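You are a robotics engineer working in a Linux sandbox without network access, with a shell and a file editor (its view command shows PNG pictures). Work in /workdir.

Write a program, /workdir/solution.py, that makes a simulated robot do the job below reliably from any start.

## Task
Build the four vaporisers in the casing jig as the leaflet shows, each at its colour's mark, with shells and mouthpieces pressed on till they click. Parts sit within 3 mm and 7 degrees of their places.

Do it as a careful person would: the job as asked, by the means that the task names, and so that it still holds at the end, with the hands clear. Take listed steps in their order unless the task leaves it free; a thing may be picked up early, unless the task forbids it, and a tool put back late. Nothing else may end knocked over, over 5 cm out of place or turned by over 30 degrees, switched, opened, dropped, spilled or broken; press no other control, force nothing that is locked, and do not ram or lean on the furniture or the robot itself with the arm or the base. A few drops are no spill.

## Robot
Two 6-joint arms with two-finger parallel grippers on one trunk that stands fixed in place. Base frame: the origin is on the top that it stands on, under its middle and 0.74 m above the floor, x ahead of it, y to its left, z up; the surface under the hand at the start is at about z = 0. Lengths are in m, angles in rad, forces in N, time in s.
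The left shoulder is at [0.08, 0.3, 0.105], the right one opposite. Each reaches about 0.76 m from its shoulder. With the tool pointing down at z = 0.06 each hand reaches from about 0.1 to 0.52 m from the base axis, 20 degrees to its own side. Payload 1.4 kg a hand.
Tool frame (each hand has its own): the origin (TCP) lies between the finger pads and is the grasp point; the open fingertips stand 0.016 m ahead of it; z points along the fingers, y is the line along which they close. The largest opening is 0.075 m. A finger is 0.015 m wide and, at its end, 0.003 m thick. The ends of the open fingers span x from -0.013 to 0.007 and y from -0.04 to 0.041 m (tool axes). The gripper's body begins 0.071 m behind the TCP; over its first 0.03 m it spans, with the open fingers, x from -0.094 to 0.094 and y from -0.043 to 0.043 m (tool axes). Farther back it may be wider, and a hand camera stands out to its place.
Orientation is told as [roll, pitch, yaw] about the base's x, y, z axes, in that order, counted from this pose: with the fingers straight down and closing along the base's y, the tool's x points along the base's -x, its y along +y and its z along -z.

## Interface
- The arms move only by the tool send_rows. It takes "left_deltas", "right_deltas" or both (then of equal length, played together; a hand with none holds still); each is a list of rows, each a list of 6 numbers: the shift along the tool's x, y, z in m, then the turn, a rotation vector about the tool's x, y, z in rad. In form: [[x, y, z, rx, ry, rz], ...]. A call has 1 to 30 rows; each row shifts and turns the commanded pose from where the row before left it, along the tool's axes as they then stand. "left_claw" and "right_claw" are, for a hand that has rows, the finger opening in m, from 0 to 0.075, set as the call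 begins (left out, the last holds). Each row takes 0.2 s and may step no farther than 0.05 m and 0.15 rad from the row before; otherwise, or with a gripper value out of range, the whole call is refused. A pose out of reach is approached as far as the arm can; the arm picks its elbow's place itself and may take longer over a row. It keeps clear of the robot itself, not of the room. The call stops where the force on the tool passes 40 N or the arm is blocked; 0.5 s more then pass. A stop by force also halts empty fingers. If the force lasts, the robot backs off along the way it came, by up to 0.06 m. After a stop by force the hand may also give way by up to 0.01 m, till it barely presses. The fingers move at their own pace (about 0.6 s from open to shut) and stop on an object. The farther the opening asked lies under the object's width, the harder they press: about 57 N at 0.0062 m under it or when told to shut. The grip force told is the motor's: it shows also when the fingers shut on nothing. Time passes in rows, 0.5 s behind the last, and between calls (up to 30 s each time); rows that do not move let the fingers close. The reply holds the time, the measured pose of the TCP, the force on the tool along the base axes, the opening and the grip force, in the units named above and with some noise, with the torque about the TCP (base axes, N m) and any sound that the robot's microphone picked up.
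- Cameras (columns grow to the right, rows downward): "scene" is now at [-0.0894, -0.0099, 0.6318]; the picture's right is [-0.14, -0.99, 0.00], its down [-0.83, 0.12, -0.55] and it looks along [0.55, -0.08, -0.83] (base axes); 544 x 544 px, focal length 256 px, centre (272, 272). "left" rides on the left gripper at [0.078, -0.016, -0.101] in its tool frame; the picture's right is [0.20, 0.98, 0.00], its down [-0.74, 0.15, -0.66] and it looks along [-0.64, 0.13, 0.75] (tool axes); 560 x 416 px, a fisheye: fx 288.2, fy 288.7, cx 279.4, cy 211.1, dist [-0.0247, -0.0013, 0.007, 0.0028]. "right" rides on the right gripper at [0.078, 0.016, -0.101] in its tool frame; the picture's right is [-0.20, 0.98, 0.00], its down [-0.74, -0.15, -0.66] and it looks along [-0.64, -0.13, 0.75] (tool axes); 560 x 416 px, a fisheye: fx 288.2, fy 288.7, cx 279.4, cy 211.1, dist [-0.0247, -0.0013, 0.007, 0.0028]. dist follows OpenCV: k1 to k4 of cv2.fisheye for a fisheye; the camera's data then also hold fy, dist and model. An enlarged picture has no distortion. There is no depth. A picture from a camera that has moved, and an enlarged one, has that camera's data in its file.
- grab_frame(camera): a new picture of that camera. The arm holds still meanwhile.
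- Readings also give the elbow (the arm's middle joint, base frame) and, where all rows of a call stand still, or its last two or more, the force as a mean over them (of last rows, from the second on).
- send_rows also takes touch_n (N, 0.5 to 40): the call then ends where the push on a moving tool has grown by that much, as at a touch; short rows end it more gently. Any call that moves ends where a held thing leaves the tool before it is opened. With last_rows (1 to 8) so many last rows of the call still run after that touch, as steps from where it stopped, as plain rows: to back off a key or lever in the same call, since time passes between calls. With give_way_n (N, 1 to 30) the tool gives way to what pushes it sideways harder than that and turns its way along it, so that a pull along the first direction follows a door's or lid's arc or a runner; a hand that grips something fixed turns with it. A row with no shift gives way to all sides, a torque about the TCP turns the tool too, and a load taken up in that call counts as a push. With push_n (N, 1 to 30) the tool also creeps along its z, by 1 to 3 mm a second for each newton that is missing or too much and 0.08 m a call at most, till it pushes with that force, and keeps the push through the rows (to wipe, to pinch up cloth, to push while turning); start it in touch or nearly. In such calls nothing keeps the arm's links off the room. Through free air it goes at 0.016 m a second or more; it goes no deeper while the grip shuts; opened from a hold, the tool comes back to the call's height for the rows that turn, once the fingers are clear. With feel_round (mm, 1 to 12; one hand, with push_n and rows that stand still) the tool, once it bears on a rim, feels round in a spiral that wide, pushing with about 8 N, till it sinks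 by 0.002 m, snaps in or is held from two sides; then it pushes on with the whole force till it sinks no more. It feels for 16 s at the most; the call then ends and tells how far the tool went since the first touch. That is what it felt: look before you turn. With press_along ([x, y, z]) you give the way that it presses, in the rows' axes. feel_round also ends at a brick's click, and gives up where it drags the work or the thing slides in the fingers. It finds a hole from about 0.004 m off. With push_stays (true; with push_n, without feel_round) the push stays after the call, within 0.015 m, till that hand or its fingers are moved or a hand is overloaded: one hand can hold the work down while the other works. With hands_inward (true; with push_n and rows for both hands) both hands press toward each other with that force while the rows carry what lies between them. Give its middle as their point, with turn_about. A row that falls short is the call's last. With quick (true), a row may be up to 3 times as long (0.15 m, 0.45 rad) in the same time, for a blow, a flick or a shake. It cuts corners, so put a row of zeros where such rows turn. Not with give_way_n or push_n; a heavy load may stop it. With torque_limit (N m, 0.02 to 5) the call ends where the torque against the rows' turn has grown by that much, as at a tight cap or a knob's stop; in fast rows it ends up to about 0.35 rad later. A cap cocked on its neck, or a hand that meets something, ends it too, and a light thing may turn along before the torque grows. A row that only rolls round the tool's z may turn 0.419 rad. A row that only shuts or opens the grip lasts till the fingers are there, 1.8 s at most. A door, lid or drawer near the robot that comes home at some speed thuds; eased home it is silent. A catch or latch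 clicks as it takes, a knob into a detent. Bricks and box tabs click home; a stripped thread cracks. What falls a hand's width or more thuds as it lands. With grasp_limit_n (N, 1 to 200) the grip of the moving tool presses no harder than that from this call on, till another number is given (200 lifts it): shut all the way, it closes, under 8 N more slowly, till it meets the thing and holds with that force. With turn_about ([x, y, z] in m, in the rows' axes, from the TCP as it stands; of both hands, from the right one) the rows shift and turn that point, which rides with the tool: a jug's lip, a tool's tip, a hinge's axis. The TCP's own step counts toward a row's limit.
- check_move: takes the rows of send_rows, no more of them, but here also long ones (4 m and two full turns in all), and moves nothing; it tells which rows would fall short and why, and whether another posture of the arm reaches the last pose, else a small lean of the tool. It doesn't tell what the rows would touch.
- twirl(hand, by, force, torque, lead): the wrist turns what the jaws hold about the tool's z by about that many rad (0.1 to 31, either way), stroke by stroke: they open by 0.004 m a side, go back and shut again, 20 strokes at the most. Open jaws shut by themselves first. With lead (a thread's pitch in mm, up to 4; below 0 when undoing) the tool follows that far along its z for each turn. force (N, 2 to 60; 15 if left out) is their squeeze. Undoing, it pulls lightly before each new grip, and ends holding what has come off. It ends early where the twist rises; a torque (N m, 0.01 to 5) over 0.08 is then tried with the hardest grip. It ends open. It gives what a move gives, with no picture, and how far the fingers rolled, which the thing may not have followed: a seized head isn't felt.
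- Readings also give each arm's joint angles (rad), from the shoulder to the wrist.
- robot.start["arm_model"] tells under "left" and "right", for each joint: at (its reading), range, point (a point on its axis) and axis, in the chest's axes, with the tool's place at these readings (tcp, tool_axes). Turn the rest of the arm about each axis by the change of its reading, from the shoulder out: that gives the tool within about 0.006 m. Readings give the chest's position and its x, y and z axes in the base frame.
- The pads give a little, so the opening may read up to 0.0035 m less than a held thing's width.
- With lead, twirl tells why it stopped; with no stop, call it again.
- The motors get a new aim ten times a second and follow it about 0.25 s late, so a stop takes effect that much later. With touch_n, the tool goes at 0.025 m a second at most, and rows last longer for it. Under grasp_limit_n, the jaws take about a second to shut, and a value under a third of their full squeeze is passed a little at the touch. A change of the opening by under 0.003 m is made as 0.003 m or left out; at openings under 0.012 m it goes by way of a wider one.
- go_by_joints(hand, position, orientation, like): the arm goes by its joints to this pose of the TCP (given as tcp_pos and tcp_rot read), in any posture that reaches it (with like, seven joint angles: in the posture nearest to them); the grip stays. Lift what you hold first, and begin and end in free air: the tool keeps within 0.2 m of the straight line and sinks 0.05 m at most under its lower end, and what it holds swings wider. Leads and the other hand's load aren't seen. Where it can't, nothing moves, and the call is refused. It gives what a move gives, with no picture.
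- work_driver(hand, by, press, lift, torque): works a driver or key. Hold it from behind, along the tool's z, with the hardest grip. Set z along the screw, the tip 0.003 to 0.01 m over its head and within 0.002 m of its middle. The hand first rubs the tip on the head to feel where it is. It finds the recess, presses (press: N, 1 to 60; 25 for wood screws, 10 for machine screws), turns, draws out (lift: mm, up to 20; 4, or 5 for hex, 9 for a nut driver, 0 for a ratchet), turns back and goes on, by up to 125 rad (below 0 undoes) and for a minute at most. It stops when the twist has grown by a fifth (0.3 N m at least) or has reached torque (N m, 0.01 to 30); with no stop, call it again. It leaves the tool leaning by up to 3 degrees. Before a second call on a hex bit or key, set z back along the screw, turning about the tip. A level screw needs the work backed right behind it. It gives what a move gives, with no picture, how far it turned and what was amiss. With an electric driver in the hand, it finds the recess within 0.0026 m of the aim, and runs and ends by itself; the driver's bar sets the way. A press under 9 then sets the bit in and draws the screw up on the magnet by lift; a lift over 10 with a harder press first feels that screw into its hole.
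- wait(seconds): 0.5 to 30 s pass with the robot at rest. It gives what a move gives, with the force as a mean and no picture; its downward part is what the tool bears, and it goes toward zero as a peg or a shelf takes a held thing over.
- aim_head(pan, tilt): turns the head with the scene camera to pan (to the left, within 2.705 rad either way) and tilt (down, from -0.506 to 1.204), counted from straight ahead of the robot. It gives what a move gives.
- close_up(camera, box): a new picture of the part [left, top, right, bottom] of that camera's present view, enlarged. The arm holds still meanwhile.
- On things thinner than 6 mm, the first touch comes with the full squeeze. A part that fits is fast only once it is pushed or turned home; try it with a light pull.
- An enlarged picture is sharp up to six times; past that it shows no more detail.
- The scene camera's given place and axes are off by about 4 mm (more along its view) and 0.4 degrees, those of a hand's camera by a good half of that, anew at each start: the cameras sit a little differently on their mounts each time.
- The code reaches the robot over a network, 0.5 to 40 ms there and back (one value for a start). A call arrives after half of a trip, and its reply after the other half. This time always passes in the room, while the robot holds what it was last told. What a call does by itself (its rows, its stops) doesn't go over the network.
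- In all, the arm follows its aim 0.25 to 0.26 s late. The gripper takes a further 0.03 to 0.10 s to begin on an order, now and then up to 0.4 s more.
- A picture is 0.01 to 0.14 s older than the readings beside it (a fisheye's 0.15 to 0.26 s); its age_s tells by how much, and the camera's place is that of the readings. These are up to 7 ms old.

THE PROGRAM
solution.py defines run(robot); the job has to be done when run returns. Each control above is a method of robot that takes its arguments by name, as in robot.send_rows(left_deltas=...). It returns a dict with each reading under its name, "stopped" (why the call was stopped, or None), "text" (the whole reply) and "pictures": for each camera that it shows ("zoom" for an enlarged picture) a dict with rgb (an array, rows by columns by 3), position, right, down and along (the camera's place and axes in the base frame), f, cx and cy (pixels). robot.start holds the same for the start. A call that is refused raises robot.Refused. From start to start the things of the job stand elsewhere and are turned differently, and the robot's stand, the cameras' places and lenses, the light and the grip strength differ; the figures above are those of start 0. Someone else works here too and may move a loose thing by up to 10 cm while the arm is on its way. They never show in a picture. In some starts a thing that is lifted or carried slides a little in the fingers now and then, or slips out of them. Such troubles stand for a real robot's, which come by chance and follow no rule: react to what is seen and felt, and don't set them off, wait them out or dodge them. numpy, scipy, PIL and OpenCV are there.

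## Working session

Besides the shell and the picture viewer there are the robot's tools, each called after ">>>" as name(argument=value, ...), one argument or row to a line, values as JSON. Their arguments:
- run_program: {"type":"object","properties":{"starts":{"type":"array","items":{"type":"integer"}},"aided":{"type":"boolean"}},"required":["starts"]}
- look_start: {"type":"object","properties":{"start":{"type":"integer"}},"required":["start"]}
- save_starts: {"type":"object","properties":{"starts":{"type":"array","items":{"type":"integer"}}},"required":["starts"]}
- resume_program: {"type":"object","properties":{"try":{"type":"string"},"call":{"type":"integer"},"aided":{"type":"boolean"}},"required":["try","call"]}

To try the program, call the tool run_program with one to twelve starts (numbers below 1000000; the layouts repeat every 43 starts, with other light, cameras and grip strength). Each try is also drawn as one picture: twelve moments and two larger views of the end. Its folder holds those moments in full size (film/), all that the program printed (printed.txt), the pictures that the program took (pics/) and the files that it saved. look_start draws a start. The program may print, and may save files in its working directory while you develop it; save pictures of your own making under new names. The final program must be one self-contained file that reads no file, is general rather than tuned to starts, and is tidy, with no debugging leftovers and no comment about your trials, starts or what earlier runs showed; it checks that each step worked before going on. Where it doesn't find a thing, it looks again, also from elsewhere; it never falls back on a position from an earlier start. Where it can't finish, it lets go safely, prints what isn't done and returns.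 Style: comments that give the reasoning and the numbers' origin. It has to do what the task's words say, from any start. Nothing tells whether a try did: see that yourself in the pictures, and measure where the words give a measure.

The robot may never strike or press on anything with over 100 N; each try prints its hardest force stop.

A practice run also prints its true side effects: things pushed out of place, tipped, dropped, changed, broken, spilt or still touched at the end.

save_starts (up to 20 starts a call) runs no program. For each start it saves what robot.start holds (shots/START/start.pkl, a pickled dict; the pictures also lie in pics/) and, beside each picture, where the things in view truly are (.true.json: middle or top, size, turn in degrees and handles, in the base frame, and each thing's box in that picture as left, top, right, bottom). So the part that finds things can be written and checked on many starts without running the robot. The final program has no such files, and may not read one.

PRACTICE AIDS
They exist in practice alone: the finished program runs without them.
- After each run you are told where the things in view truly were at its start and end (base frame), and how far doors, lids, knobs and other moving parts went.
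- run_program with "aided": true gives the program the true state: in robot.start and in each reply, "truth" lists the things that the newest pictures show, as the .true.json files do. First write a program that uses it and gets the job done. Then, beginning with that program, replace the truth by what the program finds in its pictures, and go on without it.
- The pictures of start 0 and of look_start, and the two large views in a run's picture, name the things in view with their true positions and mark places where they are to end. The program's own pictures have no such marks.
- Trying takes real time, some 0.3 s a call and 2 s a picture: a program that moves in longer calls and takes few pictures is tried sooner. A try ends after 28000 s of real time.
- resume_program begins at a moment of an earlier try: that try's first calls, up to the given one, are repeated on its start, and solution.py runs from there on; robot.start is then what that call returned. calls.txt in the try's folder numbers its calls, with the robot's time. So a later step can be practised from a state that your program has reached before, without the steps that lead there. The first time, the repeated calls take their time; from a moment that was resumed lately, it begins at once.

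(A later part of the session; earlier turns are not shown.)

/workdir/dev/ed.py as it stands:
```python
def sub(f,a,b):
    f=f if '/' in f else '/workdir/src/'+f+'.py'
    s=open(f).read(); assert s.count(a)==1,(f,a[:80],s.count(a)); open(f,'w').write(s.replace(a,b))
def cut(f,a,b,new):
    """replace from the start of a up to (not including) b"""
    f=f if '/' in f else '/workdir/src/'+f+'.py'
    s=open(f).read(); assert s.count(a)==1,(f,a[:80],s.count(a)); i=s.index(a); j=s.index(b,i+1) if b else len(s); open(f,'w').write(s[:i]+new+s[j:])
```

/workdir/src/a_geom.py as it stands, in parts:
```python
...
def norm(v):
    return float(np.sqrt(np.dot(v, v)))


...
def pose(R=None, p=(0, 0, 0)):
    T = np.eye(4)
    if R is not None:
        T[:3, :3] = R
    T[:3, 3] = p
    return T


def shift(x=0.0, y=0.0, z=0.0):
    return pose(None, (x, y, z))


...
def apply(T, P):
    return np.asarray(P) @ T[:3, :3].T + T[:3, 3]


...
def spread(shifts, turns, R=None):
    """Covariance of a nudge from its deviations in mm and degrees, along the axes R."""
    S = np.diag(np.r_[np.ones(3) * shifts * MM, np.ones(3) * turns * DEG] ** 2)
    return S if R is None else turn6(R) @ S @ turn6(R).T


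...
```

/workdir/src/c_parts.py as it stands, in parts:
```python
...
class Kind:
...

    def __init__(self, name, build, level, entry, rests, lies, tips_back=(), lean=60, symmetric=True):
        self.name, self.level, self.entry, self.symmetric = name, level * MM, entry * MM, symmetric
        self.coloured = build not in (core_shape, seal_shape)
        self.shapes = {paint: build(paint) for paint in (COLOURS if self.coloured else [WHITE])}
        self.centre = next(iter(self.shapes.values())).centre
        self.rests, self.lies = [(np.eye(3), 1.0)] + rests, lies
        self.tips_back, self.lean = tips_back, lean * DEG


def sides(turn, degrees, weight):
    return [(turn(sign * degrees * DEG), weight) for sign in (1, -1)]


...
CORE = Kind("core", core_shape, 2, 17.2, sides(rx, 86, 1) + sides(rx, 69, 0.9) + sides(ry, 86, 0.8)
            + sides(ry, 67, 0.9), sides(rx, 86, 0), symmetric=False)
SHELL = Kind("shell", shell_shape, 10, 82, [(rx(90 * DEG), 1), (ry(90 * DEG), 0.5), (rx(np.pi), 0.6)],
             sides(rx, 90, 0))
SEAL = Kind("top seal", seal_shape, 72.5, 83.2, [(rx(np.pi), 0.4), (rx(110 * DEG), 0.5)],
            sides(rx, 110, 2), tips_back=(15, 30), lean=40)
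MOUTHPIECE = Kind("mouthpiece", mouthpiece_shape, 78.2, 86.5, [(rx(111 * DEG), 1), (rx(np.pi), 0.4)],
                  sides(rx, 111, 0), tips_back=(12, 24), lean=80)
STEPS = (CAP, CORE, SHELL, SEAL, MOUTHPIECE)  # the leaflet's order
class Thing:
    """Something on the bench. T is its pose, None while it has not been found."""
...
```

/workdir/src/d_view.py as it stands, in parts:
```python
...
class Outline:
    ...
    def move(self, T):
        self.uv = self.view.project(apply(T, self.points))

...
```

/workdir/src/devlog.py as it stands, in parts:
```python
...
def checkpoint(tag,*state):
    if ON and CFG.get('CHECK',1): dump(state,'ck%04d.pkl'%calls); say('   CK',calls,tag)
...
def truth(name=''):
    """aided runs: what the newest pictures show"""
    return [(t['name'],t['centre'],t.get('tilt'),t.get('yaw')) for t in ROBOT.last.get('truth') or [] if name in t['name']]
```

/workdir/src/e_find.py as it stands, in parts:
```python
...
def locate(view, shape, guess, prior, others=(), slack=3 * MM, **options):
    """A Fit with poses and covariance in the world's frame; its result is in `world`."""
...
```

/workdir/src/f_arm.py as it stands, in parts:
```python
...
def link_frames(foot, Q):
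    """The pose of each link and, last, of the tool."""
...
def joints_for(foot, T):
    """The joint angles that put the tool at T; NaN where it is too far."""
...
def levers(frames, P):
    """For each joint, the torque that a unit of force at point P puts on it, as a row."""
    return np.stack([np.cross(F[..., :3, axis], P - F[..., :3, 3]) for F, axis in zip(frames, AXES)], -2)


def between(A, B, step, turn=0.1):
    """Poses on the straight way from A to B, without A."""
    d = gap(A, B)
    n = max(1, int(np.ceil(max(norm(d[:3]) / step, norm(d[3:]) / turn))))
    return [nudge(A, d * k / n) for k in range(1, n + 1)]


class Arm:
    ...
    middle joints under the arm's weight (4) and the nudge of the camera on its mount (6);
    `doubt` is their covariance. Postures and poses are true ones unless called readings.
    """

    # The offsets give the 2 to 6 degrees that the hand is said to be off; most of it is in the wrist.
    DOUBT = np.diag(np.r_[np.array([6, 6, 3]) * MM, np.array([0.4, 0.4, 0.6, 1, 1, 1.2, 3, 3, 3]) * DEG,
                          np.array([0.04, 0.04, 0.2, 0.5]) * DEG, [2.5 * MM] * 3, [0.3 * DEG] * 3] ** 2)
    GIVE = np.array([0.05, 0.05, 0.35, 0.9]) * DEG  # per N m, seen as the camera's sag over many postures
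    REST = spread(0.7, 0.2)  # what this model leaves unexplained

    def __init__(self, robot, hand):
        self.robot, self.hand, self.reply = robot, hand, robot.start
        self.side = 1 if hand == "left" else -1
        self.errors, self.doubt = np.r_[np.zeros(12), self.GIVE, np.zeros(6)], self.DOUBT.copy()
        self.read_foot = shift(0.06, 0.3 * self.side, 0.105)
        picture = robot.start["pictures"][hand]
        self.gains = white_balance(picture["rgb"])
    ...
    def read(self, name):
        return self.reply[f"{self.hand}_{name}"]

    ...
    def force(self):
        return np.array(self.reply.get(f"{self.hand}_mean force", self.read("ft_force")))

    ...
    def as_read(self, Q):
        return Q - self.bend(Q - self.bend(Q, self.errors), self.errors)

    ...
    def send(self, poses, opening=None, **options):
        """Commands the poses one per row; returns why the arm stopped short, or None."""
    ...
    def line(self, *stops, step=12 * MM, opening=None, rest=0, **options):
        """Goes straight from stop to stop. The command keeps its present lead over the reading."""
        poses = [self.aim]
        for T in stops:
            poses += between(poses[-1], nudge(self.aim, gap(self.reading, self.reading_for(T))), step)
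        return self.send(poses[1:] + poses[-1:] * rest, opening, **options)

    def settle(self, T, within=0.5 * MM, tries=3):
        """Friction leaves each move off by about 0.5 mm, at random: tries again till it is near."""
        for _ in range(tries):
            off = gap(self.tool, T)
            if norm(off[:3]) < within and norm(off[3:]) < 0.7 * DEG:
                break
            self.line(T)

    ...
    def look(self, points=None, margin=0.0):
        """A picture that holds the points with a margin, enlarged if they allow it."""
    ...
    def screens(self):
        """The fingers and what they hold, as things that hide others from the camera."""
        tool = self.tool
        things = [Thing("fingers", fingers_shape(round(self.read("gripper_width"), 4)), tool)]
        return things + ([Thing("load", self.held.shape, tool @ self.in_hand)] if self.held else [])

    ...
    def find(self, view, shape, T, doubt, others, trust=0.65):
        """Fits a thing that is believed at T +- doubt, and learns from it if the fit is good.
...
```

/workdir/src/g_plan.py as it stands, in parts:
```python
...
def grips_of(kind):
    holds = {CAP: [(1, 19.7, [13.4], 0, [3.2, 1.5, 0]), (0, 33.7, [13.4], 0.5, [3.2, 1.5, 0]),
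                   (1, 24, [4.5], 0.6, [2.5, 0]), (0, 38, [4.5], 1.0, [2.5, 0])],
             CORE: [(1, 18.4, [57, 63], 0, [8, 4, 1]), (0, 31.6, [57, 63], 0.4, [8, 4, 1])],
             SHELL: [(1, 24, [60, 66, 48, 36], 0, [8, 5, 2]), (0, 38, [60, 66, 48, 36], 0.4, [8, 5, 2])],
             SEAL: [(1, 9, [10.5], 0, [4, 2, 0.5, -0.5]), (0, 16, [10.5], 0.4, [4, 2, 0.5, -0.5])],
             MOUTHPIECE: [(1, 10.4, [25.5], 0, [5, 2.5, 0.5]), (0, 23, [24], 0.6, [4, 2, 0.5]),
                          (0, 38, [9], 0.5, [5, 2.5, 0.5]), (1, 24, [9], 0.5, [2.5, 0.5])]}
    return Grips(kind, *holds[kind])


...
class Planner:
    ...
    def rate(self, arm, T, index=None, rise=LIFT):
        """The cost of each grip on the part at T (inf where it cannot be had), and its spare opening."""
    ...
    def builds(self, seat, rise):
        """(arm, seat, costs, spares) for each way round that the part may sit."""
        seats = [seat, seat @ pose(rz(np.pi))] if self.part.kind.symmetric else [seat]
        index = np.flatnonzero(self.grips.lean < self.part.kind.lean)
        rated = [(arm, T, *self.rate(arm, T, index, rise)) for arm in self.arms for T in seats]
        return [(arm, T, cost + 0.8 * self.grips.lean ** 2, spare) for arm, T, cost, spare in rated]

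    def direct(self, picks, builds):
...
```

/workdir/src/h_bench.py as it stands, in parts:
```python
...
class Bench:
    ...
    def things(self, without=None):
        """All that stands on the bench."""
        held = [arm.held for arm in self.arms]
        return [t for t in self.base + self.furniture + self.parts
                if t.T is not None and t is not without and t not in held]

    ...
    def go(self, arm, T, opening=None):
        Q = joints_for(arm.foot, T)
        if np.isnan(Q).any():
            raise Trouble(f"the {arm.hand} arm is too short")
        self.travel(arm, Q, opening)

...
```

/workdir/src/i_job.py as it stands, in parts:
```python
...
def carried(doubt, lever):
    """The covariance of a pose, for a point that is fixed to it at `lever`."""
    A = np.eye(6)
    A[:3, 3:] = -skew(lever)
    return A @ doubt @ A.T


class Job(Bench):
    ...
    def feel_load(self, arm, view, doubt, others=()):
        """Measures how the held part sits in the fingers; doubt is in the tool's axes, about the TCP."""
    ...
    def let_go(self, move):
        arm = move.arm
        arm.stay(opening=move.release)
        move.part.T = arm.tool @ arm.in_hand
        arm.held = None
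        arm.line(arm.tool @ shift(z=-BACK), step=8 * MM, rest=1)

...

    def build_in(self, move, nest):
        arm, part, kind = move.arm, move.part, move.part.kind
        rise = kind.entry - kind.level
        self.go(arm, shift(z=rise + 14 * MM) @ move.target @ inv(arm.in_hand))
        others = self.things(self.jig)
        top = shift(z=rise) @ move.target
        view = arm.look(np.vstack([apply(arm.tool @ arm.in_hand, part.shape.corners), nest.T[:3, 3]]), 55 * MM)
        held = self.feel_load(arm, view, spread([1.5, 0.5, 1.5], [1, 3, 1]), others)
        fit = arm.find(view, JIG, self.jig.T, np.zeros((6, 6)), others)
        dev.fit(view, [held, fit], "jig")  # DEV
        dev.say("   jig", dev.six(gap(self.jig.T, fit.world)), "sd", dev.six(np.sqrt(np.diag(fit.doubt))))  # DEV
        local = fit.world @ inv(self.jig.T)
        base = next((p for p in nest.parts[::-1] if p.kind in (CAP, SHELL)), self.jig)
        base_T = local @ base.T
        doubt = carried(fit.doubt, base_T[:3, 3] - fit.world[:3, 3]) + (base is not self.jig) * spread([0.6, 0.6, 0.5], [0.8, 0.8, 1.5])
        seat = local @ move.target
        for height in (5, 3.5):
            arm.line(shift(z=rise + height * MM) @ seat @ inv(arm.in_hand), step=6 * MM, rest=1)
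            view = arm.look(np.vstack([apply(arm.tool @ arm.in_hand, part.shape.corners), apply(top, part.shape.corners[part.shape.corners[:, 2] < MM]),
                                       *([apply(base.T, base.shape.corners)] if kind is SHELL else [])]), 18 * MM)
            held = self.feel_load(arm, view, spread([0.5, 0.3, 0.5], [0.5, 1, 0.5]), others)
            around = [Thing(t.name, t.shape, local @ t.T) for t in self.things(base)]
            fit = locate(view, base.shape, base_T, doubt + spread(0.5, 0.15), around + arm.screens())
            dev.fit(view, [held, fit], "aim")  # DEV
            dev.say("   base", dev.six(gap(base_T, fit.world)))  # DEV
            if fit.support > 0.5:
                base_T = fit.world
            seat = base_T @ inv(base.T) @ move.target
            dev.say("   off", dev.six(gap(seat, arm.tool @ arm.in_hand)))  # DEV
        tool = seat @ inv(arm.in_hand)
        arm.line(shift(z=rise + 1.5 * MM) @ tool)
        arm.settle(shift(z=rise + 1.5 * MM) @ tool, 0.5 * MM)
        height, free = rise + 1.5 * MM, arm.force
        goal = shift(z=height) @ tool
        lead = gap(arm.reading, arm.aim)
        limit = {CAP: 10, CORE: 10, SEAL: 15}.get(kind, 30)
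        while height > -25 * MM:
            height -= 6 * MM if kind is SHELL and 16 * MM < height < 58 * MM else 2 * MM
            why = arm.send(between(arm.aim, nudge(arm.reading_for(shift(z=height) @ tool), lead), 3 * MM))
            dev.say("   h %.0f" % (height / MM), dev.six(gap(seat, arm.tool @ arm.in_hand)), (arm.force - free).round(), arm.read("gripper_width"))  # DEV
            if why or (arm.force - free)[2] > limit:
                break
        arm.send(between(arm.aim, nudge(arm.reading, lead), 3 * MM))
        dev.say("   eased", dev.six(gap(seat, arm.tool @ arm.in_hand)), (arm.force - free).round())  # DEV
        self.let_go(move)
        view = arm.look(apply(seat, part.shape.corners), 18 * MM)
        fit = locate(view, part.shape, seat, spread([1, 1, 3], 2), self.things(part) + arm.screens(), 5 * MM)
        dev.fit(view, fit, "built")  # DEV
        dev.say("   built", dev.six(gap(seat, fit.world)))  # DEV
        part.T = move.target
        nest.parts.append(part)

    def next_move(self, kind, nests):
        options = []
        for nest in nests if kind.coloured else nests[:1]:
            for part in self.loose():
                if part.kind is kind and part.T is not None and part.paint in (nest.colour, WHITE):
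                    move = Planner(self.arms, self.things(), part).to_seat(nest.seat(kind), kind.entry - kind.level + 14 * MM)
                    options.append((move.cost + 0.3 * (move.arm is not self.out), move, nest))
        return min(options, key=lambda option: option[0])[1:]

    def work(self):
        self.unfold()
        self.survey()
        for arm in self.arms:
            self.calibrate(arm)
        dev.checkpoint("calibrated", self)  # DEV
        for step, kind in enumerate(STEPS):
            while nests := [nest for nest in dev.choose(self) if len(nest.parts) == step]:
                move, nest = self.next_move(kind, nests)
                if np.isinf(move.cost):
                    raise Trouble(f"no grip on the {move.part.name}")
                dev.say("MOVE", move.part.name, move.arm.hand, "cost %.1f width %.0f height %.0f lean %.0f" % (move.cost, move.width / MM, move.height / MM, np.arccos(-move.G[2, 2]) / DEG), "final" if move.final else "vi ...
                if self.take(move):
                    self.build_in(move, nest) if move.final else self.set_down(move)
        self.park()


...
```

View /workdir/start0/pics/000_scene.png

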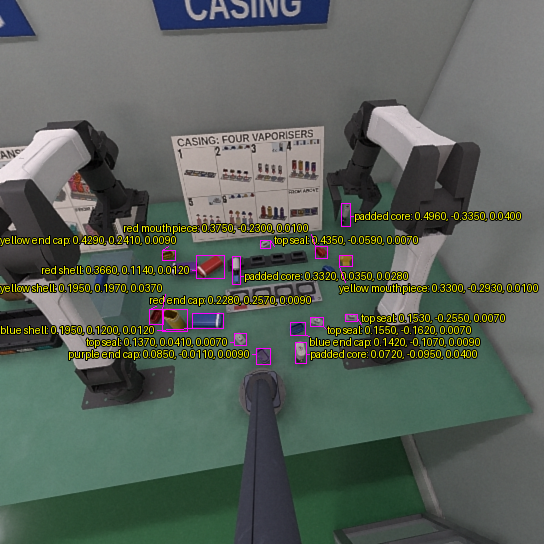

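```bash
cd /workdir && ls runs/ runs/010_start0 runs/010_start2 | head -80; cat dev/exp_stiff.py dev/plantest.py; cat runs/010_start2/dev.txt | cut -c1-200 | head -90
```

```text
runs/:
001_start0
003_start0
004_start0
004_start1
004_start10
004_start11
004_start12
004_start13
004_start14
004_start2
004_start3
004_start5
004_start6
004_start7
005_start0
006_start0
006_start10
006_start11
006_start6
007_start0
007_start1
007_start2
007_start3
008_start0
008_start10
008_start11
008_start6
009_start0
009_start10
009_start11
009_start2
010_start0
010_start2

runs/010_start0:
calls.txt
ck0041.pkl
dev.txt
film
film.png
fits
pics
printed.txt
replies.pkl
solution.py
stiff.pkl

runs/010_start2:
calls.txt
ck0040.pkl
dev.txt
film
film.png
fits
pics
printed.txt
replies.pkl
solution.py
stiff.pkl
from i_job import *
def run(robot):
    job=Job(robot); job.unfold(); job.survey()
    for arm in job.arms: job.calibrate(arm)
    dev.checkpoint('calibrated',job)
    arm=job.arms[1]; part=job.parts[0]
    xy,_=Planner(job.arms,job.things(),part).spots(0.03)
    log=[]
    for want,rollj in ((0.26,0.0),(0.36,70*DEG)):
        r=np.linalg.norm(xy-arm.foot[:2,3],axis=1); p=xy[np.argmin(np.abs(r-want)+0.004*np.arange(len(r)))]
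        az=np.arctan2(*(p-arm.foot[:2,3])[::-1])
        best=None
        for sg in (1,-1):
            R=rz(az+rollj)@DOWN@ry(sg*12*DEG); T=pose(R,np.r_[p,0]-R[:,2]*TIP+[0,0,.0013]); Q=joints_for(arm.foot,T)
            lv=levers(link_frames(arm.foot,Q),np.r_[p,0])[:,2]
            if best is None or np.abs(lv[3:]).sum()<best[0]: best=(np.abs(lv[3:]).sum(),T,lv,sg)
        _,T,lv,sg=best; dev.say('spot',p,'levers',lv*1e3,sg)
        job.go(arm,shift(z=.03)@T,0.0); arm.line(shift(z=4*MM)@T); arm.line(shift(z=-4*MM)@T,step=1.2*MM,touch_n=3); dev.say('touch',dev.six(gap(T,arm.tool)),arm.force)
        q0=joints_for(arm.read_foot,arm.reading); J=levers(link_frames(arm.foot,arm.posture),apply(arm.tool,[0,0,TIP]))
        K=np.array([200,250,250,13,13,10.])
        for F in [(0,0,-4),(0,0,-10),(0,0,-16),(0,0,-16),(3,0,-16),(6,0,-16),(0,0,-16),(-3,0,-16),(-6,0,-16),(0,0,-16),(0,3,-16),(0,6,-16),(0,0,-16),(0,-3,-16),(0,-6,-16),(0,0,-16),(0,0,-23),(0,0,-30),(0,0,-16),(0,0,-8),(0,0,-2)]:
            qc=q0+J@np.array(F,float)/K; A=link_frames(arm.read_foot,qc)[-1]
            why=arm.send(between(arm.aim,A,8*MM)+[A]*4)
            q=joints_for(arm.read_foot,arm.reading); log.append((F,qc,q,arm.force,np.array(arm.read('ft_torque')),J))
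            dev.say(F,why,'F',arm.force,'dq',(q-qc)/DEG,'tau',J@arm.force,'moved',dev.six(gap(link_frames(arm.read_foot,q0)[-1],arm.reading)))
        arm.line(shift(z=.03)@arm.tool)
    dev.dump(log,'stiff.pkl')
import sys; sys.path.insert(0,'/workdir/src')
from g_plan import *
import pickle,time
np.set_printoptions(precision=2,suppress=True,linewidth=200)
class R: start=pickle.load(open('/workdir/shots/0/start.pkl','rb'))
arms=[Arm(R,h) for h in ('left','right')]
def fixtures(J,rack):
    return [Thing('jig',JIG,J),Thing('rack',RACK,rack),Thing('leaflet',LEAFLET,J@shift(0,0.212)),Thing('lid',LID,J@shift(-.42,.045)),
     Thing('wall',Shape([block(MIXED,0,900,100,1400)],spacing=1),J@shift(0.57,0)),Thing('wall',Shape([block(MIXED,0,900,1800,100)],spacing=1),J@shift(0,0.46)),
     Thing('pole',Shape([block(MIXED,0,45,110,110,54)],spacing=1),shift(0.005))]
for k in STEPS: t=time.time(); print(k.name,len(grips_of(k).G),round(time.time()-t,2),end='; ')
print()
for s in [int(a) for a in sys.argv[1:]]:
    lay=pickle.load(open(f'/tmp/lay{s}.pkl','rb')); J=lay['J']; parts=new_parts()
    for p,T in zip(parts,lay['parts']): p.T=T
    fx=fixtures(J,lay['rack']); print('start',s,J[:2,3]); t=time.time()
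    for kind in STEPS:
        out=[]
        for n,p in enumerate([p for p in parts if p.kind is kind]):
            seat=J@shift((n-1.5)*PITCH*MM,0,PLATE*MM+kind.level)
            txt=''
            for _ in range(3):
                if p.T is None: txt='none'; break
                m=Planner(arms,fx+[q for q in parts if q.T is not None],p).to_seat(seat,kind.entry-kind.level+14*MM)
                if np.isinf(m.cost): txt+=' FAIL%s t%.0f'%(p.middle[:2],np.arccos(p.T[2,2])/DEG); break
                txt+='%s%.1f w%.0f a%.0f'%(m.arm.hand[0],m.cost,m.width/MM,np.arccos(-m.G[2,2])/DEG)
                if m.final: break
                txt+='>t%.0f>'%(np.arccos(np.clip(m.target[2,2],-1,1))/DEG); p.T=m.rest
            p.T=seat; out.append(txt)
        print('  ',kind.name[:5],' | '.join(out))
    print('   time %.0f'%(time.time()-t))
   0    2    #1 fingers sup 0.83 n 349
   3    6    #2 fingers sup 0.83 n 347
   7   15 jig support 0.9171720941297439
   7   15 rack 0.9237533801475178 (0.8 -0.0 -0.2)mm (-0.0 -0.0 0.1)deg
   7   15 leaflet 0.9523809523809523 (4.0 0.3 0.1)mm (-0.0 -0.0 -0.0)deg
   7   15 lid 0.9665551839464883 (0.9 2.0 0.1)mm (0.0 -0.0 -0.1)deg
   7   36 found purple shell [358. 356.  12.] tilt 90
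   7   36 found yellow shell [191. 254.  12.] tilt 90
   7   36 found blue shell [355. 220.  12.] tilt 90
   7   36 found red shell [482. 151.  36.] tilt 0
   7   36 found core [441. 227.  40.] tilt 0
   7   36 found core [228. 178.  40.] tilt 0
   7   36 found red mouthpiece [ 420. -147.   10.] tilt 112
   7   36 found yellow mouthpiece [ 330. -192.   10.] tilt 111
   7   36 found core [375.  -0.  40.] tilt 0
   7   36 found red end cap [440. 346.   9.] tilt 0
   7   36 found purple mouthpiece [ 266. -208.   10.] tilt 112
   7   36 found top seal [ 157. -270.    7.] tilt 1
   7   36 found top seal [119.  -5.   7.] tilt 1
   7   36 found blue mouthpiece [ 313. -130.   10.] tilt 111
   7   36 found core [268.  88.  46.] tilt 1
   7   36 found blue end cap [359. 129.   9.] tilt 0
   7   36 found purple end cap [211.  92.   8.] tilt 0
   7   36 found top seal [364.  61.   7.] tilt 1
   7   36 found top seal [ 409. -336.    7.] tilt 1
   7   36 found yellow end cap [181.  11.   9.] tilt 0
   7   36    #3 scene; missing []
  32   52    #4 fingers sup 0.84 n 351
  32   55    #5 calibrate sup 0.90 n 447
  32   55    surprise 0.9 (6.8 -0.2 0.5)mm (0.7 -1.8 1.4)deg left (0.2 -0.2 -0.3)mm (-0.0 -0.0 0.0)deg
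  35   58    #6 fingers sup 0.89 n 263
  35   60    #7 calibrate sup 1.00 n 449
  35   60    surprise 1.2 (1.1 0.2 1.1)mm (-0.2 -0.1 0.2)deg left (-0.2 0.2 0.1)mm (-0.0 0.0 -0.1)deg
  44   68    #8 calibrate sup 0.98 n 452
  44   68    surprise 1.6 (-0.6 2.8 -0.3)mm (-0.2 -0.4 0.0)deg left (-0.1 -0.3 -0.1)mm (0.0 0.1 -0.1)deg
  47   72    #9 calibrate sup 0.99 n 472
  47   72    surprise 0.9 (0.2 0.1 -0.8)mm (0.1 0.1 0.0)deg left (-0.2 -0.2 0.2)mm (0.0 0.0 0.0)deg
  54   78    #10 calibrate sup 0.99 n 450
  54   78    surprise 2.8 (-0.5 -0.2 0.1)mm (-0.1 0.1 -0.2)deg left (0.6 0.3 -0.3)mm (0.0 0.0 0.4)deg
  54   78 left (5.1 -0.3 -0.1)mm (0.1 -0.3 0.0)deg [ 0.1  -0.57  0.21 -0.08 -1.47 -1.05  0.03  0.05  0.42  0.91] (0.6 -1.1 -2.2)mm (-0.1 0.2 0.2)deg
  62   85    #11 fingers sup 0.85 n 351
  62   86    #12 calibrate sup 0.93 n 445
  62   86    surprise 2.2 (10.2 -3.1 3.5)mm (-1.7 2.6 -2.3)deg left (0.3 0.4 0.1)mm (0.0 -0.1 -0.0)deg
  67   92    #13 fingers sup 0.89 n 262
  67   94    #14 calibrate sup 0.97 n 389
  67   94    surprise 3.1 (4.1 -2.6 -2.1)mm (-0.3 0.4 -0.3)deg left (-0.4 0.5 0.4)mm (-0.1 0.0 0.0)deg
  74  101    #15 calibrate sup 1.00 n 458
  74  101    surprise 1.9 (3.7 2.8 0.3)mm (-0.4 0.7 0.1)deg left (-0.1 -0.3 -0.0)mm (0.1 -0.0 -0.1)deg
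  77  105    #16 calibrate sup 0.98 n 419
  77  105    surprise 1.0 (0.5 -0.2 -0.3)mm (0.1 0.0 -0.0)deg left (-0.3 0.2 0.2)mm (-0.1 -0.0 0.0)deg
  84  114    #17 calibrate sup 0.99 n 473
  84  114    surprise 1.2 (0.3 -0.1 -0.4)mm (-0.1 0.1 0.0)deg left (-0.1 0.3 0.4)mm (0.0 -0.0 -0.0)deg
  84  114 right (19.7 0.0 0.2)mm (-0.3 -0.5 -0.2)deg [-0.62  0.01  0.56  2.99 -1.86  1.86  0.05  0.05  0.27  0.86] (-2.5 2.2 -1.8)mm (-0.0 -0.1 -0.1)deg
  84  114    CK 40 calibrated
  84  114 spot [ 0.3 -0.4] levers [  -0.1  -221.92 -238.32  -10.25    0.     -0.  ] -1
  92  121    ! stopped in row 5 (right hand): the force on the tool changed by as much as was asked; the commanded pose now lies on the row's line, as far along as the tool got
  92  121 touch (0.5 -0.0 0.4)mm (-0.0 -0.2 -0.2)deg [-0.2  0.8  1.2]
  94  123 (0, 0, -4) None F [-0.72  0.27  6.48] dq [ 0.06 -0.11 -0.22 -0.18  0.01  0.05] tau [-0.01 -1.36 -1.27  0.13  0.01 -0.  ] moved (-0.1 0.3 -0.4)mm (0.0 0.1 0.0)deg
  96  124 (0, 0, -10) None F [-0.2  -0.58 12.52] dq [ 0.12 -0.18 -0.67 -0.3  -0.01 -0.05] tau [-0.15 -2.79 -3.02 -0.16  0.11 -0.03] moved (-0.3 0.7 -0.9)mm (0.1 0.4 0.2)deg
  97  125 (0, 0, -16) None F [-0.02 -0.05 18.91] dq [ 0.08 -0.3  -0.99 -0.62  0.01  0.02] tau [-0.01 -4.21 -4.53 -0.21  0.01 -0.  ] moved (-0.6 0.6 -1.7)mm (0.2 0.5 0.1)deg
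  99  127 (0, 0, -16) None F [ 0.03 -0.04 18.66] dq [ 0.08 -0.3  -0.99 -0.62  0.01  0.02] tau [-0.01 -4.16 -4.48 -0.22  0.   -0.  ] moved (-0.6 0.6 -1.7)mm (0.2 0.5 0.1)deg
 100  128 (3, 0, -16) None F [-2.16  0.11 20.52] dq [-0.12 -0.52 -0.48  2.06  0.69 -0.34] tau [-0.19 -4.36 -4.18  0.29  0.14 -0.03] moved (0.1 0.7 -1.6)mm (0.3 0.0 0.1)deg
 102  129 (6, 0, -16) None F [-5.61  1.2  18.91] dq [-0.14 -0.21 -0.6   5.41  1.59 -0.6 ] tau [-0.3  -3.63 -2.47  1.24  0.22 -0.05] moved (1.1 0.9 -1.2)mm (0.4 0.1 0.1)deg
 104  131 (0, 0, -16) None F [-0.31 -0.47 23.  ] dq [ 0.38 -0.49 -0.62 -0.86  0.25  0.09] tau [-0.14 -5.11 -5.48 -0.24  0.1  -0.02] moved (-1.2 1.6 -2.4)mm (-0.0 0.6 0.2)deg
 106  132 (-3, 0, -16) None F [ 3.29 -0.23 19.99] dq [ 0.06 -0.34 -0.97 -3.23 -0.64  0.28] tau [ 0.27 -4.77 -5.92 -1.03 -0.21  0.05] moved (-4.7 0.7 -3.0)mm (0.2 1.4 -0.1)deg
 108  134 (-6, 0, -16) None F [ 5.04  0.19 20.11] dq [-0.12 -0.29 -1.11 -6.23 -1.74  0.34] tau [ 0.54 -4.94 -6.47 -1.4  -0.42  0.1 ] moved (-6.3 0.3 -3.9)mm (0.4 1.7 -0.1)deg
 110  136 (0, 0, -16) None F [-0.45  0.19 20.36] dq [-0.26 -0.37 -0.93 -0.68 -0.21 -0.14] tau [-0.01 -4.48 -4.7  -0.1  -0.    0.  ] moved (-1.1 -0.3 -1.7)mm (0.3 0.4 -0.1)deg
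 111  137 (0, 3, -16) None F [ 0.18 -3.4  21.12] dq [ 0.04 -0.52 -0.78 -2.04  1.9  -0.74] tau [-0.73 -4.86 -5.63 -0.64  0.55 -0.13] moved (-1.5 2.6 -2.3)mm (0.5 0.5 0.4)deg
 113  139 (0, 6, -16) None F [ 0.11 -5.46 20.18] dq [-0.19 -0.7  -0.58 -3.28  4.01 -1.36] tau [-1.19 -4.73 -5.7  -0.84  0.89 -0.22] moved (-3.7 3.7 -3.1)mm (0.7 0.8 0.3)deg
 115  140 (0, 0, -16) None F [-0.39  0.   22.53] dq [ 0.07 -0.31 -0.92 -0.68  0.12  0.01] tau [-0.04 -4.97 -5.27 -0.16  0.02 -0.01] moved (-0.9 0.3 -1.9)mm (0.1 0.6 0.0)deg
 117  142 (0, -3, -16) None F [-0.99  2.72 21.53] dq [ 0.12 -0.52 -0.66  0.52 -1.82  0.62] tau [ 0.5  -4.58 -4.41  0.29 -0.38  0.09] moved (-1.2 -1.1 -1.5)mm (-0.3 0.4 -0.1)deg
 118  144 (0, -6, -16) None F [-0.56  5.27 19.49] dq [ 0.32 -0.36 -0.67  1.92 -3.81  1.21] tau [ 1.1  -4.06 -3.68  0.48 -0.84  0.2 ] moved (-0.9 -1.9 -1.5)mm (-0.5 0.5 -0.1)deg
 120  145 (0, 0, -16) None F [ 0.36  0.23 22.89] dq [ 0.02 -0.52 -0.69 -0.88  0.18  0.02] tau [ 0.08 -5.12 -5.57 -0.32 -0.07  0.02] moved (-1.3 0.1 -2.0)mm (-0.0 0.4 -0.0)deg
 122  146 (0, 0, -23) None F [ 0.15 -0.33 23.07] dq [ 0.25 -0.64 -0.75 -1.39  0.25  0.08] tau [-0.06 -5.16 -5.63 -0.33  0.04 -0.01] moved (-2.5 1.5 -4.3)mm (0.1 0.8 0.1)deg
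 123  148 (0, 0, -30) None F [ 1.2  -0.63 25.7 ] dq [ 0.19 -1.15 -0.59 -2.01  0.23  0.01] tau [-0.02 -5.86 -6.65 -0.64  0.01 -0.  ] moved (-4.4 2.0 -5.9)mm (0.1 0.9 0.1)deg
 125  149 (0, 0, -16) None F [ 0.48  0.06 21.28] dq [-0.05 -0.3  -0.96 -0.65 -0.03 -0.1 ] tau [ 0.06 -4.78 -5.25 -0.35 -0.05  0.01] moved (-0.9 0.1 -1.8)mm (0.2 0.5 0.1)deg
 127  150 (0, 0, -8) None F [-0.66  0.42 11.2 ] dq [ 0.04 -0.06 -0.58 -0.21  0.1  -0.08] tau [ 0.03 -2.41 -2.4   0.08 -0.02  0.01] moved (-0.5 0.0 -0.9)mm (0.0 0.4 0.1)deg
 128  152 (0, 0, -2) None F [ 0.8  -0.55  6.16] dq [ 0.12 -0.   -0.08 -0.18  0.1  -0.05] tau [-0.04 -1.47 -1.83 -0.32  0.03 -0.01] moved (0.1 0.2 -0.5)mm (-0.1 0.1 0.1)deg
 129  153 spot [ 0.46 -0.26] levers [  -2.18 -362.34 -243.43   -3.73    4.77    0.  ] -1
 136  158    ! stopped in row 7 (right hand): the force on the tool changed by as much as was asked; the commanded pose now lies on the row's line, as far along as the tool got
 136  158 touch (-0.0 0.5 0.1)mm (0.2 0.4 0.2)deg [-0.2 -0.5  0.6]
 138  160 (0, 0, -4) None F [0.59 0.04 5.7 ] dq [ 0.   -0.32 -0.05 -0.22  0.07  0.01] tau [-0.02 -2.13 -1.58 -0.17  0.03 -0.02] moved (-0.2 0.0 -0.8)mm (0.0 -0.0 0.0)deg
 139  161 (0, 0, -10) None F [-0.47  0.06 12.52] dq [-0.04 -0.55 -0.52 -0.04  0.11 -0.08] tau [ 0.01 -4.49 -2.87  0.09  0.03  0.02] moved (-0.7 -0.2 -2.0)mm (0.0 0.3 0.1)deg
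 140  163 (0, 0, -16) None F [ 0.5   0.24 21.45] dq [ 0.05 -1.03 -0.66 -0.28  0.2   0.02] tau [ 0.02 -7.83 -5.37 -0.18  0.05 -0.01] moved (-1.2 0.5 -3.0)mm (0.0 0.4 0.1)deg
 142  164 (0, 0, -16) None F [ 0.67  0.3  20.9 ] dq [ 0.04 -1.03 -0.65 -0.28  0.2   0.01] tau [ 0.04 -7.64 -5.3  -0.23  0.04 -0.02] moved (-1.2 0.4 -3.0)mm (0.0 0.4 0.1)deg
 144  165 (3, 0, -16) None F [-3.63  0.08 19.4 ] dq [ 0.06 -0.85 -0.66  3.19  0.2   0.78] tau [ 0.14 -6.66 -3.48  0.9  -0.02  0.16] moved (-0.1 -0.4 -2.6)mm (-0.2 0.3 -0.0)deg
 146  167 (6, 0, -16) None F [-7.45 -0.06 18.86] dq [ 0.04 -0.86 -0.36  6.37 -0.01  1.45] tau [ 0.24 -6.06 -2.05  1.9  -0.08  0.32] moved (0.8 -0.9 -2.3)mm (-0.3 -0.0 -0.0)deg
 148  169 (0, 0, -16) None F [-0.62  0.49 20.29] dq [ 0.   -1.21 -0.37 -0.6   0.53  0.16] tau [ 0.17 -7.29 -4.72  0.11 -0.03  0.04] moved (-1.1 -0.8 -2.9)mm (-0.3 0.2 -0.1)deg
 150  171 (-3, 0, -16) None F [ 2.81  0.57 19.67] dq [ 0.07 -0.83 -0.9  -3.01  0.72 -0.47] tau [ 0.06 -7.42 -5.73 -0.79  0.03 -0.11] moved (-4.7 -0.3 -4.9)mm (-0.3 1.4 -0.1)deg
 152  173 (-6, 0, -16) None F [ 5.71  1.08 20.77] dq [-0.09 -0.9  -1.09 -6.23  0.92 -1.36] tau [ 0.13 -8.13 -6.99 -1.56  0.   -0.23] moved (-5.6 -1.0 -5.1)mm (-0.3 1.6 -0.1)deg
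```

```bash
cd /workdir && mkdir -p hist && cp -r src hist/src_1240
python3 - <<'E'
import sys; sys.path.insert(0,'dev')
from ed import *
sub('g_plan','''    holds = {CAP: [(1, 19.7, [13.4], 0, [3.2, 1.5, 0]), (0, 33.7, [13.4], 0.5, [3.2, 1.5, 0]),
                   (1, 24, [4.5], 0.6, [2.5, 0]), (0, 38, [4.5], 1.0, [2.5, 0])],''','''    holds = {CAP: [(1, 19.5, [14], 0, [2, 0.5, -0.5]), (0, 33.7, [14], 0.5, [2, 0.5, -0.5]),
                   (1, 24, [6], 0.6, [4, 2, 0]), (0, 38, [6], 1.0, [4, 2, 0])],''')
sub('g_plan','''        rated = [(arm, T, *self.rate(arm, T, index, rise)) for arm in self.arms for T in seats]
        return [(arm, T, cost + 0.8 * self.grips.lean ** 2, spare) for arm, T, cost, spare in rated]
''','''        builds = []
        for arm, T in itertools.product(self.arms, seats):
            cost, spare = self.rate(arm, T, index, rise)
            # The wrist is soft: a push goes straight down only if the wrist stands over the part.
            wrist = levers(link_frames(arm.foot, joints_for(arm.foot, T @ self.grips.G)), T[:3, 3])[:, 3:, 2]
            lever = np.nan_to_num(np.linalg.norm(wrist, axis=1))
            builds.append((arm, T, cost + (lever / self.part.kind.lever) ** 2, spare))
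        return builds
''')
sub('c_parts','tips_back=(), lean=60, symmetric=True):','tips_back=(), lean=60, lever=150, symmetric=True):')
sub('c_parts','self.tips_back, self.lean = tips_back, lean * DEG','self.tips_back, self.lean, self.lever = tips_back, lean * DEG, lever * MM')
sub('c_parts','sides(rx, 86, 0), symmetric=False)','sides(rx, 86, 0), lever=100, symmetric=False)')
sub('c_parts','''             sides(rx, 90, 0))
SEAL''','''             sides(rx, 90, 0), lean=31, lever=30)
SEAL''')
sub('c_parts','tips_back=(15, 30), lean=40)','tips_back=(15, 30), lean=31, lever=40)')
sub('c_parts','tips_back=(12, 24), lean=80)','tips_back=(12, 24), lean=31, lever=30)')
sub('f_arm','''    def settle(self''','''    def bear(self, T, point, newtons):
        """The command that holds the tool at T while it presses down on a point with a force.

        Each joint is a spring, so its command has to lead by its torque over its stiffness.
        """
        Q = joints_for(self.foot, T)
        torques = -newtons * levers(link_frames(self.foot, Q), point)[:, 2]
        return link_frames(self.read_foot, self.as_read(Q) + torques / self.STIFFNESS)[-1]

    def settle(self''')
sub('f_arm','''    REST = spread''','''    # N m per rad: from the force read against the command's lead, with the fingers on the bench.
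    STIFFNESS = np.array([300, 260, 300, 13, 13, 10])
    REST = spread''')
s=open('src/i_job.py').read()
a=s.index('    def build_in'); b=s.index('    def next_move')
s=s[:a]+'''    def build_in(self, move, nest):
        arm, part, kind = move.arm, move.part, move.part.kind
        rise = kind.entry - kind.level
        self.go(arm, shift(z=rise + 14 * MM) @ move.target @ inv(arm.in_hand))
        others = self.things(self.jig)
        top = shift(z=rise) @ move.target
        view = arm.look(np.vstack([apply(arm.tool @ arm.in_hand, part.shape.corners), nest.T[:3, 3]]), 55 * MM)
        held = self.feel_load(arm, view, spread([1.5, 0.5, 1.5], [1, 3, 1]), others)
        fit = arm.find(view, JIG, self.jig.T, np.zeros((6, 6)), others)
        dev.fit(view, [held, fit], "jig")  # DEV
        dev.say("   jig", dev.six(gap(self.jig.T, fit.world)), "sd", dev.six(np.sqrt(np.diag(fit.doubt))))  # DEV
        local = fit.world @ inv(self.jig.T)
        base = self.jig if kind is CAP else nest.parts[{CORE: 0, SHELL: 1}.get(kind, 2)]
        base_T = local @ base.T
        doubt = carried(fit.doubt, base_T[:3, 3] - fit.world[:3, 3]) + (base is not self.jig) * spread([0.6, 0.6, 0.3], [1.2, 1.2, 1.5])
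        seat = local @ move.target
        dev.checkpoint("hover " + part.name, self, move, nest)  # DEV

        def aim(seat, base_T):
            view = arm.look(np.vstack([apply(arm.tool @ arm.in_hand, part.shape.corners), apply(top, part.shape.corners[part.shape.corners[:, 2] < MM]),
                                       *([apply(base.T, base.shape.corners)] if kind is SHELL else [])]), 18 * MM)
            held = self.feel_load(arm, view, spread([0.5, 0.3, 0.5], [0.5, 1, 0.5]), others)
            around = [Thing(t.name, t.shape, local @ t.T) for t in self.things(base)]
            fit = locate(view, base.shape, base_T, doubt + spread(0.5, 0.15), around + arm.screens())
            dev.fit(view, [held, fit], "aim")  # DEV
            dev.say("   base", dev.six(gap(base_T, fit.world)), "from nominal", dev.six(gap(local @ base.T, fit.world)))  # DEV
            if fit.support > 0.5:
                base_T = fit.world
            entry = base_T @ inv(base.T) @ top
            seat = pose(entry[:3, :3] if kind is not SHELL else (local @ top)[:3, :3], entry[:3, 3] - rise * UP)
            dev.say("   off", dev.six(gap(shift(z=rise) @ seat, arm.tool @ arm.in_hand)))  # DEV
            return seat, base_T

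        for height in (5, 3.5):
            arm.line(shift(z=rise + height * MM) @ seat @ inv(arm.in_hand), step=6 * MM, rest=1)
            seat, base_T = aim(seat, base_T)
        for attempt in range(4):
            tool = seat @ inv(arm.in_hand)
            arm.line(shift(z=rise + 2.5 * MM) @ tool)
            arm.settle(shift(z=rise + 2 * MM) @ tool, 0.4 * MM)
            dev.say("   settled", dev.six(gap(shift(z=rise) @ seat, arm.tool @ arm.in_hand)), arm.force)  # DEV
            why = arm.line(shift(z=max(rise - 14 * MM, -3 * MM)) @ tool, step=1.2 * MM, touch_n=3.5)
            if not why and rise > 11 * MM:
                if kind is SHELL:
                    seat = pose(seat[:3, :3], (local @ nest.parts[0].T @ shift(z=kind.level))[:3, 3])
                    tool = seat @ inv(arm.in_hand)
                    why = arm.line(shift(z=11 * MM) @ tool, step=4 * MM, touch_n=5)
                why = why or arm.line(shift(z=-3 * MM) @ tool, step=1.2 * MM, touch_n=3.5)
            height = gap(seat, arm.tool @ arm.in_hand)[2]
            dev.say("   lowered", bool(why), dev.six(gap(seat, arm.tool @ arm.in_hand)), arm.force)  # DEV
            if height < {CAP: 3, CORE: 8, SHELL: 8, SEAL: 4, MOUTHPIECE: 4.5}[kind] * MM:
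                break
            seat, base_T = aim(seat, base_T)
        dev.checkpoint("lowered " + part.name, self, move, nest)  # DEV
        aim(seat, base_T)
        arm.sounds = []
        at = arm.tool
        for newtons in {CAP: [4], CORE: [4, 8], SEAL: [4, 8, 12, 16]}.get(kind, [4, 8, 12, 16, 20, 24, 28, 32]):
            A = arm.bear(at, seat[:3, 3], newtons)
            why = arm.send(between(arm.aim, A, 2 * MM) + [A] * 2)
            dev.say("   press", newtons, dev.six(gap(seat, arm.tool @ arm.in_hand)), arm.force.round(1), arm.read("gripper_width"), arm.sounds)  # DEV
            sunk = gap(at, arm.tool)[2] + 0.08 * MM * arm.force[2]
            at = shift(z=min(sunk, 0)) @ at
            if why or "click" in arm.sounds or arm.force[2] > 33:
                break
        A = arm.bear(at, seat[:3, 3], 1)
        arm.send(between(arm.aim, A, 3 * MM) + [A])
        dev.say("   eased", dev.six(gap(seat, arm.tool @ arm.in_hand)), arm.force.round())  # DEV
        self.let_go(move)
        view = arm.look(apply(seat, part.shape.corners), 18 * MM)
        fit = locate(view, part.shape, seat, spread([1, 1, 3], 2), [Thing(t.name, t.shape, local @ t.T) for t in self.things(part)] + arm.screens(), 5 * MM)
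        dev.fit(view, fit, "built")  # DEV
        dev.say("   built", dev.six(gap(seat, fit.world)), dev.truth(kind.name))  # DEV
        part.T = move.target
        nest.parts.append(part)
        dev.checkpoint("built " + part.name, self)  # DEV

'''+s[b:]
s=s.replace('''        dev.checkpoint("calibrated", self)  # DEV
        for step''','''        dev.checkpoint("calibrated", self)  # DEV
        self.build_all()

    def build_all(self):
        for step''')
open('src/i_job.py','w').write(s)
E
cat > dev/exp_go.py <<'E'
from i_job import *
def run(job,*_):
    job.build_all()
E
grep -c . runs/010_start2/calls.txt; sed -n 38,42p runs/010_start2/calls.txt | cut -c1-150; python3 dev/plantest.py 2 0 10 11
```

```text
90
38 76.8 s close_up
39 83.8 s send_rows
40 83.8 s close_up
41 89.9 s send_rows
42 91.0 s send_rows
end cap 660 0.11; core 1152 0.12; shell 2304 0.34; top seal 334 0.09; mouthpiece 666 0.16; 
start 2 [0.31 0.04]
   end c l0.1 w20 a0 | l0.1 w20 a8 | l0.2 w20 a0 | l0.1 w20 a8
   core none | r0.0 w18 a15 | l0.0 w18 a8 | l0.0 w18 a15
   shell l0.8 w24 a15 |  FAIL[0.19 0.25] t90 | l2.5 w38 a45>t0>l0.6 w24 a15 |  FAIL[0.35 0.36] t90
   top s  FAIL[0.36 0.06] t1 |  FAIL[ 0.41 -0.34] t1 |  FAIL[ 0.12 -0.01] t1 |  FAIL[ 0.15 -0.27] t1
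   mouth  FAIL[ 0.42 -0.15] t112 |  FAIL[ 0.33 -0.19] t112 | l4.8 w23 a75>t24>l0.4 w10 a15 | r4.8 w23 a75>t24>r0.3 w10 a15
   time 35
start 0 [ 0.25 -0.06]
   end c l0.6 w20 a8 | l0.1 w20 a8 | l0.1 w20 a8 | none
   core l2.3 w18 a68>t0>l0.0 w18 a8 | r0.0 w18 a8 | r0.0 w18 a15 | r1.3 w18 a15
   shell l3.8 w38 a45>t0>l0.4 w24 a15 | l0.6 w24 a15 | r2.5 w38 a45>t0>r0.4 w24 a15 |  FAIL[0.37 0.19] t90
   top s  FAIL[0.14 0.04] t1 |  FAIL[ 0.44 -0.06] t1 |  FAIL[ 0.16 -0.16] t1 |  FAIL[ 0.16 -0.26] t1
   mouth  FAIL[ 0.38 -0.23] t113 |  FAIL[ 0.33 -0.29] t111 |  FAIL[ 0.31 -0.24] t113 | r5.3 w38 a60>t24>r0.3 w10 a15
   time 38
start 10 [0.3  0.04]
   end c r0.5 w20 a15 | r0.1 w20 a8 | l0.7 w34 a8 | l0.1 w20 a8
   core l0.0 w18 a15 | l0.4 w32 a15 | l0.0 w18 a8 | l4.8 w32 a68>t0>l0.0 w18 a15
   shell l3.7 w38 a60>t0>l0.4 w24 a15 | l2.3 w38 a45>t0>l0.4 w24 a15 | l2.5 w38 a45>t0>l0.6 w24 a15 | l2.3 w38 a45>t0>r0.4 w24 a15
   top s  FAIL[0.2  0.02] t1 |  FAIL[ 0.16 -0.03] t1 |  FAIL[ 0.43 -0.15] t1 |  FAIL[0.23 0.1 ] t1
   mouth  FAIL[ 0.35 -0.14] t112 |  FAIL[ 0.48 -0.16] t112 |  FAIL[ 0.35 -0.04] t109 | r0.3 w10 a15
   time 44
start 11 [ 0.25 -0.01]
   end c r0.1 w20 a8 | r0.5 w20 a15 | l0.8 w34 a8 | r0.1 w20 a8
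   core l0.0 w18 a15 | r0.5 w32 a8 | r0.0 w18 a8 | l0.0 w18 a15
   shell l2.5 w38 a52>t0>l0.4 w24 a15 | r2.6 w38 a60>t0>r0.5 w24 a15 | r2.7 w38 a52>t0>r0.4 w24 a15 |  FAIL[0.46 0.29] t90
   top s  FAIL[ 0.13 -0.  ] t1 |  FAIL[ 0.11 -0.05] t1 |  FAIL[0.09 0.06] t1 |  FAIL[ 0.28 -0.41] t1
   mouth  FAIL[ 0.43 -0.23] t112 |  FAIL[ 0.32 -0.21] t113 |  FAIL[ 0.25 -0.25] t113 |  FAIL[ 0.33 -0.35] t111
   time 45
```

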